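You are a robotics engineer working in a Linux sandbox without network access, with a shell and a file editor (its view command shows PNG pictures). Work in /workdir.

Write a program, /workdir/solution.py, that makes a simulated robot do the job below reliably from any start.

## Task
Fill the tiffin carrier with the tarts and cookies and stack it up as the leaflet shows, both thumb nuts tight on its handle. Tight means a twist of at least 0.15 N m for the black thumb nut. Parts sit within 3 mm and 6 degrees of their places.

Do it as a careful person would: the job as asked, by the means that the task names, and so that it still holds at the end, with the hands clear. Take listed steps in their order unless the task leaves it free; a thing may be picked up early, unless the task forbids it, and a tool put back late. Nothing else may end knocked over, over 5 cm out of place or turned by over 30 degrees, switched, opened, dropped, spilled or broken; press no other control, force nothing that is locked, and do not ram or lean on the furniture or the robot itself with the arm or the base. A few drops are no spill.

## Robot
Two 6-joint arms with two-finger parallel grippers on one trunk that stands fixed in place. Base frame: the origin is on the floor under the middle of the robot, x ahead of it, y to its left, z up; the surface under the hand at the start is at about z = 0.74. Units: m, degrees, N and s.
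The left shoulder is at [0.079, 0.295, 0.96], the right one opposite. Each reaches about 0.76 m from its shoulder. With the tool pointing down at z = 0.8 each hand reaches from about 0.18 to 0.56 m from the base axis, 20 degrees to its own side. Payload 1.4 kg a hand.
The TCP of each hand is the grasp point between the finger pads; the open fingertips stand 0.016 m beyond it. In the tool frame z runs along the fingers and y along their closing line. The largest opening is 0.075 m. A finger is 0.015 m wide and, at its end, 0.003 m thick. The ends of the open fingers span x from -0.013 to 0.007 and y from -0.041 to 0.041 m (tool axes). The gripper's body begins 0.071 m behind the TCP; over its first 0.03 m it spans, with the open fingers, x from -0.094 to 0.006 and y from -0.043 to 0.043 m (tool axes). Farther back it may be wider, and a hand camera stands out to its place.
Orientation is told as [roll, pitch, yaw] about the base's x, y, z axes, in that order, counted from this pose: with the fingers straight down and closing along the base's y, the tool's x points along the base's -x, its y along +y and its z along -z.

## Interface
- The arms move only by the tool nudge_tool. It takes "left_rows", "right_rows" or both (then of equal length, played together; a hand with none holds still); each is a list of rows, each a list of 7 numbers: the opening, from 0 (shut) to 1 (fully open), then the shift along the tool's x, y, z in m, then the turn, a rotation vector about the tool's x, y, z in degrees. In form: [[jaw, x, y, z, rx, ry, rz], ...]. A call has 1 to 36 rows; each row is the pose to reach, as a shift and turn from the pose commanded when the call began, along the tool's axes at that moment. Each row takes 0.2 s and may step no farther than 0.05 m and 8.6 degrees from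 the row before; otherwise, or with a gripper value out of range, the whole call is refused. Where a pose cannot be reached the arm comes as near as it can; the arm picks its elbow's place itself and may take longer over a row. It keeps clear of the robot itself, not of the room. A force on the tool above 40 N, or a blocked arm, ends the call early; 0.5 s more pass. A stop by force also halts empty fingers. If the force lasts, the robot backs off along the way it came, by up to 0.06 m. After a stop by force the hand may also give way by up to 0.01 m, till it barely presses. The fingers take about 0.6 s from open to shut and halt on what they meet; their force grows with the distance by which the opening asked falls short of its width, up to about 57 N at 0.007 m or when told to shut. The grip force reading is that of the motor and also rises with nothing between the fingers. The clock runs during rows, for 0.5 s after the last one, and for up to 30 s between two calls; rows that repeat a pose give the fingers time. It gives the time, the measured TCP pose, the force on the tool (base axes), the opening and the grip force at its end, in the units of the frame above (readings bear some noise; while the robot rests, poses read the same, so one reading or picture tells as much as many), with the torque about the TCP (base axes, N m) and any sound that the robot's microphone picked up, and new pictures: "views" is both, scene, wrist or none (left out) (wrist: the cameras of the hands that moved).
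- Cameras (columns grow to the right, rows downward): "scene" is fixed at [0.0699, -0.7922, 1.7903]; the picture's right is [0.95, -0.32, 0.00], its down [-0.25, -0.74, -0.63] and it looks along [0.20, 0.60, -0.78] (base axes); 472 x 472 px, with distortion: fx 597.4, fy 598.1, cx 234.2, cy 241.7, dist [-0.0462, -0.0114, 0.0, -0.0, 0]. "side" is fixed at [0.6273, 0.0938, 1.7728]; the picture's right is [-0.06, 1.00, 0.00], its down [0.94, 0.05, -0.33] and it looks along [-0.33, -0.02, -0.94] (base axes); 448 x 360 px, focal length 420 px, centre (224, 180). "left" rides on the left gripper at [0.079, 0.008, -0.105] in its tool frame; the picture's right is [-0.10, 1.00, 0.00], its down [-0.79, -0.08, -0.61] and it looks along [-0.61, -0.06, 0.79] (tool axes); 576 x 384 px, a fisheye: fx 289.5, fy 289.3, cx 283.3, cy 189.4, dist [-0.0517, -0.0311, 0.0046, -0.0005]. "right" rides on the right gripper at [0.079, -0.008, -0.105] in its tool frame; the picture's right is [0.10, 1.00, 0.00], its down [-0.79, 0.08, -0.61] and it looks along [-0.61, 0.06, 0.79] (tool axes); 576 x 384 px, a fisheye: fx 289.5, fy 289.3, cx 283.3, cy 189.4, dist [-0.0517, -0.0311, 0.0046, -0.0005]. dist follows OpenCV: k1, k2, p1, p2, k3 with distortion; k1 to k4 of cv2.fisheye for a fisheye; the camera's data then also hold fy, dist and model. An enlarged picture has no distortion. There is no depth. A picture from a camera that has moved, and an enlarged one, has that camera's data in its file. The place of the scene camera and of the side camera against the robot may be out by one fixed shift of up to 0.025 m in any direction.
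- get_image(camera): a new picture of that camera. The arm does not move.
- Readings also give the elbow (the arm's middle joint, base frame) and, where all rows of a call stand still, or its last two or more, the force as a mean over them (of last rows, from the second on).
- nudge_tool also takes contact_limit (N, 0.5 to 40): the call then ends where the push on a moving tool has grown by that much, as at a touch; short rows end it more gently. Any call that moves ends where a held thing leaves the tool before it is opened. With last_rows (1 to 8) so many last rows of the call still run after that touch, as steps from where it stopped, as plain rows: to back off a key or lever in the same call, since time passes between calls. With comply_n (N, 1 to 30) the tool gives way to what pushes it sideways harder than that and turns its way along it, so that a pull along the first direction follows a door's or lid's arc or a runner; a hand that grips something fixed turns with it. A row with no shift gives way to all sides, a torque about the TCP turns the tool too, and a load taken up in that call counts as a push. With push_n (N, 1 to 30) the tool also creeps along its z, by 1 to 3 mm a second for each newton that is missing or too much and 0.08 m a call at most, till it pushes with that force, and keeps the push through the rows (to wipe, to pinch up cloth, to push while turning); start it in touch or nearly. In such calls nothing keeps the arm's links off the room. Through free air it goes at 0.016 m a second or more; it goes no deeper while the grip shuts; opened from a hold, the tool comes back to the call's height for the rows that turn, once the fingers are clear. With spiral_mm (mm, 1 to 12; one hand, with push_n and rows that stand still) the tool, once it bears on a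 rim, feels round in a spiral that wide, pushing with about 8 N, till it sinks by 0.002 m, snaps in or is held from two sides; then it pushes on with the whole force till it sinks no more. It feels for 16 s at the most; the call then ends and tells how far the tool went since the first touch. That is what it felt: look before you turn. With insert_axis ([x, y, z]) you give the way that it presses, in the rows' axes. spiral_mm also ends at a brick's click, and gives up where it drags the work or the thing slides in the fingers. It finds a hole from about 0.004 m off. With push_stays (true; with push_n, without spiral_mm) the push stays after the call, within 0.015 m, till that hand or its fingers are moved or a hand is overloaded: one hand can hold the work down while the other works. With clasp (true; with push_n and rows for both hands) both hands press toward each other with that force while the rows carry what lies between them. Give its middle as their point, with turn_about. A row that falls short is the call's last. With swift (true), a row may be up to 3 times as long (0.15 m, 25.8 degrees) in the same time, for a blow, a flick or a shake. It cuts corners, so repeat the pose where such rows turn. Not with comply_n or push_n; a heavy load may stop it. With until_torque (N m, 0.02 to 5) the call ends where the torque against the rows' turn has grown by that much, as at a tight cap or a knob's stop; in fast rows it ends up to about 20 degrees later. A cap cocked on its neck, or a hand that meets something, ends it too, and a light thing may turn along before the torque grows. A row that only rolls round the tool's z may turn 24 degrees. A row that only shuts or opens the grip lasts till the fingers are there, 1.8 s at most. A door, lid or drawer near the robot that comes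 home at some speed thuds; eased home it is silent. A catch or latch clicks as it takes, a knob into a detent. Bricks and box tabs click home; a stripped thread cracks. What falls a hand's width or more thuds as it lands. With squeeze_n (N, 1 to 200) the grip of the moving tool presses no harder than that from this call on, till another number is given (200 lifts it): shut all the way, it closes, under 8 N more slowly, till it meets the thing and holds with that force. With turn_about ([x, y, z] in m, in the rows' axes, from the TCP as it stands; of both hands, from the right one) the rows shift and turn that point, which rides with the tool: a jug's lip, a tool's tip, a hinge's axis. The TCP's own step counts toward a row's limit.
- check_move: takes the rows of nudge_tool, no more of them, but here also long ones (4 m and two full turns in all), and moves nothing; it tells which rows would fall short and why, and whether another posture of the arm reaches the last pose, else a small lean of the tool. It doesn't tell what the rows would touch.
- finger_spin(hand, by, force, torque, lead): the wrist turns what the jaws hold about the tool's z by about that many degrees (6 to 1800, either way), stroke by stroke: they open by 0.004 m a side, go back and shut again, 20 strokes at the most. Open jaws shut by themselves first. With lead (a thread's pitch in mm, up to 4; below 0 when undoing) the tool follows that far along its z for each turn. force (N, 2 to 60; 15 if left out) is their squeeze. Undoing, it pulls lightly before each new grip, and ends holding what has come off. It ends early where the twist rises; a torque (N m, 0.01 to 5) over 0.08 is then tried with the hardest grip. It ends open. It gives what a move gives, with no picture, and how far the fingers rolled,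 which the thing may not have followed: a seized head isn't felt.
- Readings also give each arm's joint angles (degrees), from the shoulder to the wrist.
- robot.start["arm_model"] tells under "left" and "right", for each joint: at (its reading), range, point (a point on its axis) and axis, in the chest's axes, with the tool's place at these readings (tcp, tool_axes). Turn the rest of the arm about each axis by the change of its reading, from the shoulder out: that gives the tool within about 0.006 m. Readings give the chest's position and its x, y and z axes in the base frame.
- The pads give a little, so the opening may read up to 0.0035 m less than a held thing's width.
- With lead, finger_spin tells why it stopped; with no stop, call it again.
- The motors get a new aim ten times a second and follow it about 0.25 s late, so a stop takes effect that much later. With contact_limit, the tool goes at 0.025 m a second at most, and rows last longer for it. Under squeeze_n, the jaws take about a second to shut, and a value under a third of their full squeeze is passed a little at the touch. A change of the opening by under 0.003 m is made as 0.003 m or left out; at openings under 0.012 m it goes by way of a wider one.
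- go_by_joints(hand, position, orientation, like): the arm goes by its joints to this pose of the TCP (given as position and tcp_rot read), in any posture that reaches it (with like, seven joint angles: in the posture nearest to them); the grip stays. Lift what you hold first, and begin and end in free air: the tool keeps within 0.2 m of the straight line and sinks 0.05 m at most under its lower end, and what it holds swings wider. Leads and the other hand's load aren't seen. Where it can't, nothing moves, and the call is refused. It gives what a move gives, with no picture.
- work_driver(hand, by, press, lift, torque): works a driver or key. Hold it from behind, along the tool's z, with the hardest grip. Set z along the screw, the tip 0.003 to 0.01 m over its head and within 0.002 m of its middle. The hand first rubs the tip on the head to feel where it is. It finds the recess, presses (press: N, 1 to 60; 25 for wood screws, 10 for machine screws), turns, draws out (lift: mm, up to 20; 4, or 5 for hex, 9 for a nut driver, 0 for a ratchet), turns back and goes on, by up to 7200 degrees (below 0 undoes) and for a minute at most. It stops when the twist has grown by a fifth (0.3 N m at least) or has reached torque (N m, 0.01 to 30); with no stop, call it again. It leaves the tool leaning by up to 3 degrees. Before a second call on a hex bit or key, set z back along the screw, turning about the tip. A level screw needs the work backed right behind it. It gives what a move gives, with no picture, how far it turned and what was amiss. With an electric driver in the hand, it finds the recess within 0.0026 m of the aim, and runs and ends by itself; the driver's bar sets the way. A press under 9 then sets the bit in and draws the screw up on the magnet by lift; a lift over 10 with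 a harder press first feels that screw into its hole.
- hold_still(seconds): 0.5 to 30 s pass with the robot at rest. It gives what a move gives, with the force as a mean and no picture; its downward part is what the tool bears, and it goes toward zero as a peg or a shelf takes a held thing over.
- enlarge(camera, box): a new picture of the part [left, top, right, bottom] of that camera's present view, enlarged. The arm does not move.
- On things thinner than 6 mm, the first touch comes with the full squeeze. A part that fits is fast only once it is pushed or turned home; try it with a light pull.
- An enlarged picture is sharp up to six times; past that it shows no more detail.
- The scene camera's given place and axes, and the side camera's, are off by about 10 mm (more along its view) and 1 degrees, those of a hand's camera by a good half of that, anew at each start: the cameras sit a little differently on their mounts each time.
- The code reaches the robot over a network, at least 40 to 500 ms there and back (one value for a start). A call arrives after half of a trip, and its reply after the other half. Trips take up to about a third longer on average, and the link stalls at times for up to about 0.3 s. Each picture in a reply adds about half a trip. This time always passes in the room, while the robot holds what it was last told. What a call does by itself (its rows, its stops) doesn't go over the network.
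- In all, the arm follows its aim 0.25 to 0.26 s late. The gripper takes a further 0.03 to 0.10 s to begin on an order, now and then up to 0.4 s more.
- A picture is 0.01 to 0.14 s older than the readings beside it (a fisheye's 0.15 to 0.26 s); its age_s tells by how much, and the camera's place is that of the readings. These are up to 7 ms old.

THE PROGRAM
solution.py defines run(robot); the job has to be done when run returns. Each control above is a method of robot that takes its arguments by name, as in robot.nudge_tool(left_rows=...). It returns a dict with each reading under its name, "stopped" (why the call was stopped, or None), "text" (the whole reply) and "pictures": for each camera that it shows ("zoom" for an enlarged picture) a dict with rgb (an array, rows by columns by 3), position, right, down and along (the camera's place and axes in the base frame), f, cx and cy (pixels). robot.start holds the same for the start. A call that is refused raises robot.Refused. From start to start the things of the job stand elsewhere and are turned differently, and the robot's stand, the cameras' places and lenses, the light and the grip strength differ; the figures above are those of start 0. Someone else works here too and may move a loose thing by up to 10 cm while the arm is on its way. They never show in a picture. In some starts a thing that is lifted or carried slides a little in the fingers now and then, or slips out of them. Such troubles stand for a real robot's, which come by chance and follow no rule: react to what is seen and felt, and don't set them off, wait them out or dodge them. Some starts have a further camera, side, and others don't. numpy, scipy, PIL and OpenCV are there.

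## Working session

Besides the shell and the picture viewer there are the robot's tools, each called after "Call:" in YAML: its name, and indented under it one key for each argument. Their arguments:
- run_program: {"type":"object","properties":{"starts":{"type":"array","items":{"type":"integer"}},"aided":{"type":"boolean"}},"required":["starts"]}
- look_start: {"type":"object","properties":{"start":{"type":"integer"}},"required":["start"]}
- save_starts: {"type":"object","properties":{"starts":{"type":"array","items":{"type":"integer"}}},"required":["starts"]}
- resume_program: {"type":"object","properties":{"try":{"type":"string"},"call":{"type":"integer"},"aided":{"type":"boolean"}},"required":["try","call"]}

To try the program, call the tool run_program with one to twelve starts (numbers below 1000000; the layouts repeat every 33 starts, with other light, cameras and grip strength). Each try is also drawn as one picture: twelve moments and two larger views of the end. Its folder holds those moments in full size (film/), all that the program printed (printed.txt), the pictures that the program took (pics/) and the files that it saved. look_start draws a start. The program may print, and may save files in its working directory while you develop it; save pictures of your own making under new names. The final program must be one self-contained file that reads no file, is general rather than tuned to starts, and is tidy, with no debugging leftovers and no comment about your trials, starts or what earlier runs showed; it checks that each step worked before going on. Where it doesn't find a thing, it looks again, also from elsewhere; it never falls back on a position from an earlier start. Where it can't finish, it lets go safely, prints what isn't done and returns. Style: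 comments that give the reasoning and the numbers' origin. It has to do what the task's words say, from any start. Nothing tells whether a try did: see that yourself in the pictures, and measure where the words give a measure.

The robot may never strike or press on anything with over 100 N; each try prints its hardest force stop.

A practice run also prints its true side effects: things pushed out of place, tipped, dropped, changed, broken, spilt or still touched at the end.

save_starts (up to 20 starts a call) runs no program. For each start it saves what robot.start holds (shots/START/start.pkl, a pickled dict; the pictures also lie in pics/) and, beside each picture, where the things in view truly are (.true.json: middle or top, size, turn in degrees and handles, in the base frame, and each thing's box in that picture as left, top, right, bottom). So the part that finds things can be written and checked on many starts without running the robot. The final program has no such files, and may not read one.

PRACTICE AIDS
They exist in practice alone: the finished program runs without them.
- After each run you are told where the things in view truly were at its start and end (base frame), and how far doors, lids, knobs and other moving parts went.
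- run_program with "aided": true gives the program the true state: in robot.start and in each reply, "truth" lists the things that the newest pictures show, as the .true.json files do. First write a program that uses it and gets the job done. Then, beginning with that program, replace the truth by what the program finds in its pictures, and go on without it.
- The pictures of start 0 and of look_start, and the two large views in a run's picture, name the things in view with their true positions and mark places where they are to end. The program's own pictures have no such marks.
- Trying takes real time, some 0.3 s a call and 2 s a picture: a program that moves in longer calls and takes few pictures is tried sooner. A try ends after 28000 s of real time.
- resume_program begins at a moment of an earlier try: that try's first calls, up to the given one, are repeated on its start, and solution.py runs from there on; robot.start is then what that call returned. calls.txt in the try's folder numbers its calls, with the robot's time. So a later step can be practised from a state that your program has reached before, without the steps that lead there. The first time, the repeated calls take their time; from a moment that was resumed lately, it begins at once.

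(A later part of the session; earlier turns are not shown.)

View /tmp/a.png

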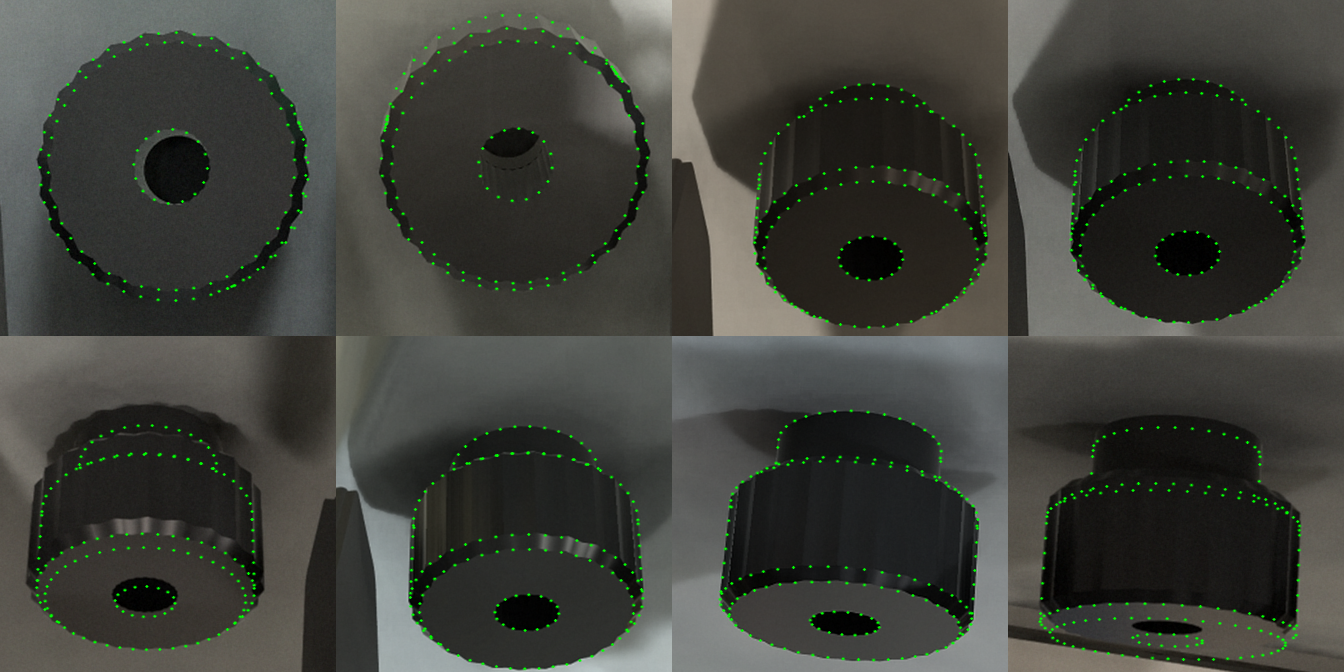

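```bash
cd /workdir; wc -l src/*; cat src/a_geom.py src/b_shapes.py src/c_view.py
```

```text
   124 src/a_geom.py
   215 src/b_shapes.py
   245 src/c_view.py
   229 src/d_arm.py
   112 src/e_grasp.py
   450 src/f_find.py
   155 src/g_room.py
    98 src/h_plan.py
   194 src/i_hand.py
   161 src/j_job.py
   216 src/k_nuts.py
    88 src/l_run.py
  2287 total
import math
from functools import partial

import cv2
import numpy as np
from scipy.spatial import ConvexHull
from scipy.spatial.transform import Rotation

# ---------------------------------------------------------------------------------------------
# Poses. A pose is a 4 x 4 matrix; lengths are in metres and angles in degrees.
# ---------------------------------------------------------------------------------------------
MM = 1e-3
UP = np.array([0.0, 0.0, 1.0])
TABLE = 0.74  # height of the table, as the task gives it
BEAM_FACE, BEAM_LEVELS = 0.162, (0.8, 0.847)  # the beam that carries the arms, as its own cameras show it
TOOL_DOWN = np.diag([-1.0, 1.0, -1.0, 1.0])  # the tool at roll = pitch = yaw = 0


class Failed(Exception):
    """A step could not be done."""


class Lost(Failed):
    """A part is not where it was believed to be."""


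def turn(x=0.0, y=0.0, z=0.0):
    """The pose that turns by this rotation vector."""
    T = np.eye(4)
    T[:3, :3] = cv2.Rodrigues(np.radians([x, y, z]))[0]
    return T


def shift(x=0.0, y=0.0, z=0.0):
    T = np.eye(4)
    T[:3, 3] = x, y, z
    return T


def inv(T):
    return np.linalg.inv(T)


def apply(T, points):
    return np.asarray(points) @ T[:3, :3].T + T[:3, 3]


def pos(T):
    return T[:3, 3].copy()


def norm(v):
    return np.linalg.norm(v, axis=-1)


def dot(a, b):
    return (a * b).sum(-1)


def unit(v):
    return v / (np.linalg.norm(v, axis=-1, keepdims=True) + 1e-12)


def wrap(angle, period=360.0):
    return (angle + period / 2) % period - period / 2


def heading(v):
    return math.degrees(math.atan2(v[1], v[0]))


def lean(T):
    """How far a pose's z axis is from straight up."""
    return math.degrees(math.acos(np.clip(T[2, 2], -1, 1)))


def nudged(T, d):
    """T shifted by d[:3] and turned about its own origin by d[3:], both along the outer axes."""
    out = turn(*d[3:]) @ T
    out[:3, 3] = T[:3, 3] + d[:3]
    return out


def gap(T0, T1):
    """The six numbers d for which nudged(T0, d) is T1."""
    rotation = Rotation.from_matrix(T1[:3, :3] @ T0[:3, :3].T)
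    return np.r_[pos(T1) - pos(T0), rotation.as_rotvec(degrees=True)]


def raised(T, height):
    return shift(z=height) @ T


def lifted(T, height):
    """Tool poses (one or many) raised by height; by the robot's beam they come forward, too, out from under it."""
    T = raised(T, height)
    T[..., 0, 3] += np.clip(BEAM_FACE + 0.033 - T[..., 0, 3], 0, 0.6 * height)
    return T


def flat(point, yaw=0.0):
    return shift(*point) @ turn(z=yaw)


def levelled(T):
    """T set upright, with its place and its yaw kept."""
    return flat(pos(T), heading(T[:3, 0]))


def tool(point, yaw, tilt=0.0, roll=0.0):
    """A tool pose; tilt swings the fingers from straight down toward the direction yaw."""
    return flat(point, yaw) @ turn(y=-tilt) @ turn(x=roll) @ TOOL_DOWN


def grid(*axes):
    return np.stack(np.meshgrid(*axes, indexing="ij"), -1).reshape(-1, len(axes))


def span(half, step):
    """Evenly spaced values from -half to half, zero among them."""
    n = int(round(half / step))
    return np.arange(-n, n + 1) * step


# ---------------------------------------------------------------------------------------------
# Shapes. All sizes were measured in enlarged pictures of the parts and are written in mm.
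# A part's origin is the middle of its underside; its x axis runs through its two eyes.
# ---------------------------------------------------------------------------------------------
class Round:
    """A turned solid with the outline [(radius, z), ...]; bore makes it a tube."""

    def __init__(self, outline, bore=0.0, marks=(), rims=True):
        self.r, self.z = np.array(outline, float).T * MM
        self.bore = bore * MM
        self.circles = list(marks) + (list(outline) if rims else [])
        if bore:
            self.circles.append((bore, outline[-1][1]))

    def edges(self, eye):
        found = []
        for r, z in self.circles:
            a = np.linspace(0, 2 * np.pi, max(16, int(r * 4)), endpoint=False)
            c, s = np.cos(a), np.sin(a)
            found.append((np.c_[r * c, r * s, z + 0 * a] * MM, np.c_[-s, c, 0 * a]))
        for r0, r1, z0, z1 in zip(self.r, self.r[1:], self.z, self.z[1:]):
            # A cone's outline is the pair of lines whose tangent planes hold the eye.
            cosine = (r0 + (r1 - r0) * (eye[2] - z0) / (z1 - z0)) / math.hypot(*eye[:2])
            if abs(cosine) < 1 and z1 - z0 > 2 * MM:
                for a in math.atan2(eye[1], eye[0]) + np.array([-1, 1]) * math.acos(cosine):
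                    c, s = math.cos(a), math.sin(a)
                    found.append(line([r0 * c, r0 * s, z0], [r1 * c, r1 * s, z1]))
        return found

    def holds(self, points, skin):
        r, z = np.hypot(points[..., 0], points[..., 1]), points[..., 2]
        inside = (z > self.z[0] + skin) & (z < self.z[-1] - skin) & (r < np.interp(z, self.z, self.r) - skin)
        return inside & (r > self.bore + skin) if self.bore else inside

    def balls(self):
        """Rows of x, y, z, radius: small balls that fill the solid's surface."""
        ball = min(1.5 * MM if self.bore else 3 * MM, self.r.min(), (self.z[-1] - self.z[0]) / 2)
        rows = []
        for z in np.linspace(self.z[0] + ball, self.z[-1] - ball, 2 + int((self.z[-1] - self.z[0]) / (5 * MM))):
            r = np.interp(z, self.z, self.r) - ball
            lid = not self.bore and z > self.z[-1] - ball * 1.01
            for radius in np.arange(r, -1e-9, -7 * MM) if lid else [r]:
                a = np.linspace(0, 2 * np.pi, 1 + int(radius * 1.4 / MM), endpoint=False)
                rows.append(np.c_[radius * np.cos(a), radius * np.sin(a), z + 0 * a])
        centres = np.concatenate(rows)
        return np.c_[centres, np.full(len(centres), ball)]


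class Block:
    def __init__(self, x, y, z, drawn=(0, 1, 2)):
        self.low, self.high = np.sort(np.array([x, y, z], float) * MM).T
        self.drawn = drawn  # the axes along which its edges show

    def edges(self, eye):
        found = []
        for axis in self.drawn:
            for corner in grid(*[[self.low[k]] if k == axis else [self.low[k], self.high[k]] for k in range(3)]):
                found.append(line(corner, np.where(np.arange(3) == axis, self.high, corner)))
        return found

    def holds(self, points, skin):
        return ((points > self.low + skin) & (points < self.high - skin)).all(-1)

    def balls(self):
        ball = min(3 * MM, (self.high - self.low).min() / 2)
        centres = grid(*[np.linspace(a + ball, b - ball, 1 + math.ceil((b - a - 2 * ball) / (5 * MM) - 1e-6))
                         for a, b in zip(self.low, self.high)])
        return np.c_[centres, np.full(len(centres), ball)]


class Placed:
    """A solid set at the pose T."""

    def __init__(self, solid, T):
        self.solid, self.T, self.back = solid, T, inv(T)

    def edges(self, eye):
        return [(apply(self.T, X), along @ self.T[:3, :3].T) for X, along in self.solid.edges(apply(self.back, eye))]

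    def holds(self, points, skin):
        return self.solid.holds(apply(self.back, points), skin)

    def balls(self):
        return moved_balls(self.T, self.solid.balls())


def moved_balls(T, balls):
    return np.c_[apply(T, balls[:, :3]), balls[:, 3]]


def line(a, b):
    """Points about 1.5 mm apart between a and b, and the direction at each."""
    a, b = np.array(a, float), np.array(b, float)
    n = max(1, round(norm(b - a) / (1.5 * MM)))
    return a + ((np.arange(n) + 0.5) / n)[:, None] * (b - a), np.tile(unit(b - a), (n, 1))


class Shape:
    def __init__(self, *solids):
        self.solids = solids
        balls = [s.balls() for s in solids]
        self.bounds = [((b[:, 2] - b[:, 3]).min(), (b[:, 2] + b[:, 3]).max()) for b in balls]
        self.balls = np.concatenate(balls)
        self.low = (self.balls[:, :3] - self.balls[:, 3:]).min(0)
        self.high = (self.balls[:, :3] + self.balls[:, 3:]).max(0)
        self.middle = (self.low + self.high) / 2
        self.radius = (norm(self.balls[:, :3] - self.middle) + self.balls[:, 3]).max()

    def edges(self, eye):
        found = [e for s in self.solids for e in s.edges(eye)]
        return np.concatenate([e[0] for e in found]), np.concatenate([e[1] for e in found])

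    def hides(self, points, eye):
        """Which of the points the shape hides from the eye (all in the shape's frame)."""
        way = unit(eye - points)
        with np.errstate(divide="ignore", invalid="ignore"):
            t = (np.stack([self.low, self.high])[:, None] - points) / way
        first, last = np.maximum(t.min(0).max(1), 0.0), t.max(0).min(1)
        hidden = np.zeros(len(points), bool)
        near = np.flatnonzero(last > first)
        if len(near):
            # Short steps where the ray sets out, so that an edge is hidden by its own solid.
            steps = np.r_[0.7, 1.4, np.arange(2.5, (last - first)[near].max() / MM + 1, 1.6)] * MM
            P = points[near, None] + (first[near, None] + steps)[..., None] * way[near, None]
            for solid, (low, high) in zip(self.solids, self.bounds):
                ray, step = np.nonzero((P[..., 2] > low) & (P[..., 2] < high) & ~hidden[near, None])
                hidden[near[ray[solid.holds(P[ray, step], 0.12 * MM)]]] = True
        return hidden


ROD_X, ROD_TOP = 66 * MM, 126 * MM
BASE_HEIGHT, TIER_HEIGHT, TIER_FLOOR = 8 * MM, 30 * MM, 4 * MM
BOARD_HEIGHT = 8 * MM
SIDES = (-1, 1)


def at_rods(solid):
    return [Placed(solid, shift(ROD_X * s)) for s in SIDES]


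def eyes(z0, z1):
    return at_rods(Round([(9, z0), (9, z1)], bore=3.6))


SHAPES = {
    "base": Shape(Round([(56, 0), (56, 8)]),
                  *[Block((55 * s, 75 * s), (-10, 10), (0, 7), drawn=(0, 1)) for s in SIDES],
                  *at_rods(Round([(3, 7), (3, 124.6), (2, 126)], marks=[(3, 111.5)]))),
    "tier": Shape(Round([(56, 0), (56, 29.8)], bore=53, marks=[(56, 27), (53, 4)]),
                  Round([(54, 0), (54, 4)], rims=False),
                  Block((-53, 53), (-1.5, 1.5), (3, 13), drawn=(0,)),
                  Block((-1.5, 1.5), (-53, 53), (3, 13), drawn=(1,)), *eyes(21, 28.5)),
    "lid": Shape(Round([(56, 0), (56, 4)]), Round([(4, 3), (4, 15)], rims=False),
                 Round([(9.8, 14.4), (9.8, 24.5), (7, 28)]), *eyes(0, 7.5)),
    "handle": Shape(*[Block((26.5 * s, 58 * s), (-6.8, 6.8), (0, 3), drawn=(0,)) for s in SIDES],
                    *[Block((26.5 * s, 28.8 * s), (-6.8, 6.8), (0, 55.5), drawn=(1, 2)) for s in SIDES],
                    Placed(Round([(7.5, -26), (9, -10), (9, 10), (7.5, 26)], rims=False), shift(z=49.5 * MM) @ turn(y=90)),
                    *eyes(0, 5.5)),
    "nut": Shape(Round([(8, 0), (8, 6.5)]), Round([(11.85, 6), (11.85, 17)], bore=3.2)),
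    "pastry": Shape(Round([(13, 0), (14.9, 13.6), (13.1, 18.1), (8.4, 20.1)])),
    # The label printer is no part of the job, but it stands among the pastries. Its label sticks out in front.
    "printer": Shape(Block((-54, 54), (-60, 60), (0, 72)), Block((-88, -54), (-33, 33), (68, 72), drawn=())),
}

# The outline of one finger as its camera sees it: x, distance from the pad's face, z (tool axes).
FINGER_CORNERS = np.array([[5.7, 0, 13.5], [-4.7, 0, 13.2], [-17.8, 0.1, -1.3], [-48, 2.2, -34.5],
                           [5.8, 2.7, 14.3], [5.8, 7.7, -12.9], [5.8, 18.9, -39.7]]) * MM
FINGER_EDGES = ((0, 1), (1, 2), (2, 3), (4, 5), (5, 6), (0, 4))
# The finger in slices: z, its front and its thickness there. Its back is at x = 6 throughout.
FINGER_SLICES = ((16.3, -6, 2.8), (-10.4, -30, 7.7), (-35, -53, 18.2), (-50, -94, 22), (-72, -95, 28))
TIP = np.array([0.0, 0.0, 16 * MM])  # the middle between the fingertips
CAMERA = np.array([0.079, 0.0, -0.105])
OPEN = 0.075
FAR = 0.02  # more room than this is as good as any


class Gripper:
    """The hand at one opening, as convex pieces in the tool frame."""
    known = {}

    @classmethod
    def at(cls, opening):
        key = round(opening / MM)
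        if key not in cls.known:
            cls.known[key] = cls(key)
        return cls.known[key]

    def __init__(self, opening_mm):
        half = opening_mm / 2
        pieces = [[(x, s * (half + y), z) for z, front, thick in pair for x in (front, 6) for y in (0, thick)]
                  for s in SIDES for pair in zip(FINGER_SLICES, FINGER_SLICES[1:])]
        pieces.append(grid((-95, 6), (-47, 47), (-105, -68)))  # the racks that drive the fingers
        ring = np.radians(np.arange(0, 360, 45))
        pieces.append([(-44 + 33 * math.cos(a), 33 * math.sin(a), z) for a in ring for z in (-100, -230)])  # motors
        self.seen = [np.array(p, float) * MM for p in pieces[:-1]]
        pieces.append(grid((-20, 80), (-14, 14), (-127, -112)))  # the camera's stick
        pieces.append([(87 + x, y, -119 + z) for x, z in ((19, 0), (0, 19), (-19, 0), (0, -19)) for y in (-22, 22)])
        self.corners = np.concatenate([np.array(p, float) * MM for p in pieces])
        faces = [np.unique(ConvexHull(np.array(p, float) * MM).equations.round(6), axis=0) for p in pieces]
        self.faces = np.concatenate(faces).astype(np.float32)
        self.middle, self.half = (self.corners.max(0) + self.corners.min(0)) / 2, np.ptp(self.corners, axis=0) / 2
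        self.first_face = np.cumsum([0] + [len(f) for f in faces[:-1]])

    def clearance(self, T, balls):
        """The least distance, up to FAR, of the hand at pose T from the balls; it errs on the small side."""
        P = (balls[:, :3] - T[:3, 3]) @ T[:3, :3]
        near = (abs(P - self.middle) < self.half + FAR + balls[:, 3:]).all(1)
        outside = P[near].astype(np.float32) @ self.faces[:, :3].T + self.faces[:, 3]
        return (np.maximum.reduceat(outside, self.first_face, axis=1).min(1) - balls[near, 3]).min(initial=FAR)

    def lowest(self, T):
        """How low the hand may come at T, allowing for its tilt being off by 1.7 degrees."""
        return (T[..., 2, :3] @ self.corners.T - 0.03 * norm(self.corners - TIP)).min(-1) + T[..., 2, 3]


# ---------------------------------------------------------------------------------------------
# Pictures, and fitting shapes to their edges.
# ---------------------------------------------------------------------------------------------
def reported_camera(picture):
    T = shift(*picture["position"])
    axes = np.array([picture["right"], picture["down"], picture["along"]], float).T
    T[:3, :3] = Rotation.from_matrix(axes).as_matrix()
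    return T


class View:
    """A picture of a hand's camera (plain fisheye or enlarged) with the camera's pose T."""

    def __init__(self, picture, T):
        self.rgb, self.T = np.asarray(picture["rgb"]), T
        self.f = np.array([picture["f"], picture.get("fy", picture["f"])])
        self.centre = np.array([picture["cx"], picture["cy"]]) - 0.5  # pixel middles at whole numbers
        self.dist = picture["dist"] if picture.get("model") == "fisheye" else None
        self.size = np.array(self.rgb.shape[1::-1])
        # On a log scale an edge is as strong in shade as in light.
        self.log = np.log(self.rgb.astype(np.float32) + 14)
        self.blocked = np.zeros(self.rgb.shape[:2], np.uint8)
        self.edge_maps = {}

    @property
    def eye(self):
        return self.T[:3, 3]

    def bend(self, angle):
        t, k = np.minimum(angle, 1.35) ** 2, self.dist
        return 1 + t * (k[0] + t * (k[1] + t * (k[2] + t * k[3])))

    def project(self, points):
        v = (np.asarray(points) - self.eye) @ self.T[:3, :3]
        if self.dist is None:
            return v[..., :2] / np.maximum(v[..., 2:], 1e-4) * self.f + self.centre
        out = np.hypot(v[..., :1], v[..., 1:2]) + 1e-12
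        angle = np.arctan2(out, v[..., 2:])
        return v[..., :2] / out * angle * self.bend(angle) * self.f + self.centre

    def rays(self, pixels):
        x = (np.asarray(pixels, float) - self.centre) / self.f
        if self.dist is None:
            v = unit(np.concatenate([x, np.ones_like(x[..., :1])], -1))
        else:
            angle = out = norm(x)[..., None] + 1e-12
            for _ in range(15):
                angle = out / self.bend(angle)
            v = np.concatenate([x / out * np.sin(angle), np.cos(angle)], -1)
        return v @ self.T[:3, :3].T

    def on_level(self, pixels, z):
        way = self.rays(pixels)
        return self.eye + way * (z - self.eye[2]) / np.minimum(way[..., 2:], -1e-3)

    def shows(self, points, margin=3):
        """Which points are inside the picture and not behind the hand or the robot's beam."""
        u, way = self.project(points), self.eye - points
        ok = ((u > margin) & (u < self.size - 1 - margin)).all(-1)
        ok &= way @ self.T[:3, 2] < -0.5 * norm(way)  # the lens's rim is smeared
        for z in BEAM_LEVELS:
            ok &= (self.eye[2] < z) | (points[..., 2] > z) | (way[..., 0] * (z - points[..., 2]) > way[..., 2] * (BEAM_FACE - points[..., 0]))
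        u = np.where(ok[..., None], u, 0).astype(int)
        return ok & (self.blocked[u[..., 1], u[..., 0]] == 0)

    def block(self, corners, grow=2):
        """Mark a convex thing as hiding what is behind it."""
        t = np.linspace(0, 0.5, 3)[:, None, None, None]
        P = (corners[:, None] * t + corners[None] * (1 - t)).reshape(-1, 3)
        outline = cv2.convexHull(np.clip(self.project(P), -4000, 4000).astype(np.int32))
        cv2.fillConvexPoly(self.blocked, outline, 1)
        cv2.polylines(self.blocked, [outline], True, 1, 2 * grow + 1)

    def sample(self, image, pixels):
        u = np.asarray(pixels, np.float32).reshape(len(pixels), -1, 2)
        out = cv2.remap(image, u[..., 0], u[..., 1], cv2.INTER_LINEAR, borderMode=cv2.BORDER_REPLICATE)
        return out.reshape(pixels.shape[:-1] + image.shape[2:])

    def pixel_motion(self, points):
        """How each point's pixel moves per metre along x, y and z: N x 2 x 3."""
        u = self.project(points)
        return np.stack([(self.project(points + d) - u) / 1e-5 for d in np.eye(3) * 1e-5], -1)

    def edge_map(self, blur):
        """For 8 directions across an edge, how clearly (0 to 255) each pixel lies on such an edge."""
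        blur = round(max(1.0, blur) * 2) / 2
        if blur not in self.edge_maps:
            smooth = cv2.GaussianBlur(self.log, (0, 0), blur)
            gx, gy = (cv2.Sobel(smooth, -1, *d) * (blur * 2.5 / 8) for d in ((1, 0), (0, 1)))
            xx, xy, yy = (gx * gx).sum(2), (gx * gy).sum(2), (gy * gy).sum(2)
            maps = []
            for a in np.arange(8) * np.pi / 8:
                c, s = math.cos(a), math.sin(a)
                across = np.maximum(xx * c * c + 2 * xy * c * s + yy * s * s, 0)
                along = np.maximum(xx + yy - across, 0)
                step = np.maximum(np.sqrt(across) - np.sqrt(along), 0)
                maps.append((255 * step / (step + 0.12) + 0.5).astype(np.uint8))
            self.edge_maps[blur] = np.array(maps)
        return self.edge_maps[blur]

    def find_edges(self, pixels, normals, reach):
        """From each pixel, the distance along its normal to the likeliest edge, and how clear that is."""
        step = np.maximum(reach / 10, 0.5)[:, None]
        k = np.arange(-12, 13)
        tangents = normals[:, ::-1] * [1, -1]
        line_ = pixels[:, None] + (k * step)[..., None] * normals[:, None]
        profile = np.mean([self.sample(self.log, line_ + o * tangents[:, None]) for o in (-2, -1, 0, 1, 2)], 0)
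        rise = norm(profile[:, 2:] - profile[:, :-2])
        inner = rise[:, 1:-1]
        clear = inner / (inner + 0.08) * ((inner > rise[:, :-2]) & (inner >= rise[:, 2:]))
        best = (clear * np.exp(-2 * (k[2:-2] * step / reach[:, None]) ** 2)).argmax(1)
        rows = np.arange(len(pixels))
        a, b, c = rise[rows, best], rise[rows, best + 1], rise[rows, best + 2]
        between = np.clip(0.5 * (a - c) / np.minimum(a - 2 * b + c, -1e-6), -0.5, 0.5)
        return (k[2:-2][best] + between) * step[:, 0], np.clip(clear[rows, best] * 1.5 - 0.3, 0, 1)


class Thing:
    def __init__(self, name, kind, T, shape=None):
        self.name, self.kind, self.T = name, kind, T
        self.shape = shape or SHAPES[kind]
        self.doubt = 0.0  # how unlike its name it looked from afar
        self.small = kind in ("pastry", "nut")
        self.examined = not self.small  # whether its name and its way up are known

    def at(self, T):
        return Thing(self.name, self.kind, T, self.shape)

    @property
    def middle(self):
        return apply(self.T, self.shape.middle)

    def balls(self):
        return moved_balls(self.T, self.shape.balls)

    def corners(self, grow=0.0):
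        return apply(self.T, grid(*zip(self.shape.low - grow, self.shape.high + grow)))

    def outline(self, view, others=(), spacing=3.0):
        """The edge points that the view shows, with their directions, in the thing's own frame."""
        eye = apply(inv(self.T), view.eye)
        X, along = self.shape.edges(eye)
        world = apply(self.T, X)
        keep = np.flatnonzero(view.shows(world))
        if len(keep):
            walked = np.cumsum(np.r_[0, np.minimum(norm(np.diff(view.project(world[keep]), axis=0)), spacing)])
            keep = keep[np.unique(walked // (spacing * 0.999), return_index=True)[1]]
            keep = keep[~self.shape.hides(X[keep], eye)]
        for other in others:
            keep = keep[~other.shape.hides(apply(inv(other.T), world[keep]), apply(inv(other.T), view.eye))]
        return X[keep], along[keep]

    def outlines(self, views, others=()):
        found = [(view, self.outline(view, others)) for view in views]
        return [(view, outline) for view, outline in found if len(outline[0]) >= 4]


def project_outline(view, T, outline, pivot):
    """Pixels, normals, pixels per metre, and the pixels' motion (N x 2 x 6) as the thing moves about pivot."""
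    X = apply(T, outline[0])
    motion = view.pixel_motion(X)
    tangents = unit(np.einsum("nij,nj->ni", motion, outline[1] @ T[:3, :3].T))
    normals = tangents[:, ::-1] * [-1, 1]
    turning = np.cross((X - pivot)[:, None], motion) * math.radians(1)
    scale = norm(np.einsum("nij,ni->nj", motion, normals))
    return view.project(X), normals, scale, np.concatenate([motion, turning], -1)


def edge_equations(view, T, outline, pivot, reach):
    """Weighted equations A d = b that pull an outline onto the edges within reach, and each point's support."""
    pixels, normals, scale, motion = project_outline(view, T, outline, pivot)
    reach_px = np.maximum(reach * scale, 1.5)
    offset, clear = view.find_edges(pixels, normals, reach_px)
    noise = 0.5 + 0.25 * MM * scale  # half a pixel, and a quarter mm for the shapes' sizes
    weight = np.sqrt(clear / (1 + (offset / (0.4 * reach_px)) ** 2)) / noise
    support = clear * np.exp(-0.5 * (offset / noise) ** 2)
    return np.einsum("ni,nij->nj", normals, motion) * weight[:, None], offset * weight, support


def search(T, outlines, pivot, steps, blur, keep=3):
    """Of the candidate moves (rows of six) about pivot, the few that put the outlines best on edges, with their scores."""
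    total, count = np.zeros(len(steps), np.float32), 0
    for view, outline in outlines:
        few = slice(None, None, 1 + len(outline[0]) // 260)
        pixels, normals, scale, motion = project_outline(view, T, (outline[0][few], outline[1][few]), pivot)
        maps = view.edge_map(blur * np.median(scale))
        direction = np.round(np.arctan2(normals[:, 1], normals[:, 0]) * 8 / np.pi).astype(int) % 8
        for i in range(0, len(steps), 1000):
            u = (steps[i:i + 1000] @ motion.reshape(-1, 6).T).reshape(-1, len(pixels), 2) + pixels + 0.5
            u = np.clip(u, 0, view.size - 1).astype(np.int32)
            total[i:i + 1000] += maps[direction, u[..., 1], u[..., 0]].sum(1) / 255
        count += len(pixels)
    best = []
    size = np.r_[1, 1, 1, [math.radians(0.05)] * 3]  # a degree moves a point 50 mm out by 0.9 mm
    while len(best) < keep and total.max() > 0:
        best.append((steps[total.argmax()], total.max() / count))
        total[norm((steps - best[-1][0]) * size) < 4 * blur] = 0
    return best


def moved(T, pivot, d):
    """T after the move d about the point pivot."""
    return shift(*(pivot + d[:3])) @ turn(*d[3:]) @ shift(*-pivot) @ T


def refine(T, outlines, prior, spread, middle, reaches):
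    """Pull a pose onto the edges; prior and spread say where it is expected and how surely."""
    support = np.zeros(1)
    for reach in reaches:
        pivot = apply(T, middle)
        parts = [edge_equations(view, T, outline, pivot, reach * MM) for view, outline in outlines]
        A, b, support = (np.concatenate(p) for p in zip(*parts))
        back = gap(T @ shift(*middle), prior @ shift(*middle))
        # Neighbouring points err alike, so four of them count as one.
        d = np.linalg.solve(A.T @ A / 4 + np.diag(1 / spread ** 2), A.T @ b / 4 + back / spread ** 2)
        T = moved(T, pivot, d)
    return T, float(support.mean())


def fit(thing, views, spread, others=(), steps=None, blur=0.7 * MM):
    """The thing's pose in these views and the share (0 to 1) of its outline that edges bear out.

    spread holds the expected errors of thing.T (three shifts, three turns); steps are the moves to try first.
    """
    spread, middle = np.array(spread, float), thing.shape.middle
    seen = thing.outlines(views, others)
    if sum(len(o[0]) for _, o in seen) < 16:
        return thing.T, 0.0
    starts = [np.zeros(6)] + ([] if steps is None else [d for d, _ in search(thing.T, seen, thing.middle, steps, blur)])
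    tries = [refine(moved(thing.T, thing.middle, d), seen, thing.T, spread, middle, (2, 1.4, 1)) for d in starts]
    T = max(tries, key=lambda t: t[1])[0]
    seen = thing.at(T).outlines(views, others)
    if not seen:
        return thing.T, 0.0
    return refine(T, seen, thing.T, spread, middle, (1.4, 1, 0.7, 0.7))


def steps_around(view, point, across, deep, step, yaw=0.0, yaw_step=1.5):
    """Candidate moves: fine across the line of sight, coarse along it, and turns about the vertical."""
    sight = unit(point - view.eye)
    right = unit(np.cross(sight, view.T[:3, 1]))
    g = grid(span(across, step), span(across, step), span(deep, 3 * step), span(yaw, yaw_step))
    return np.c_[g[:, :3] @ np.array([right, np.cross(sight, right), sight]), np.zeros((len(g), 2)), g[:, 3]]
```

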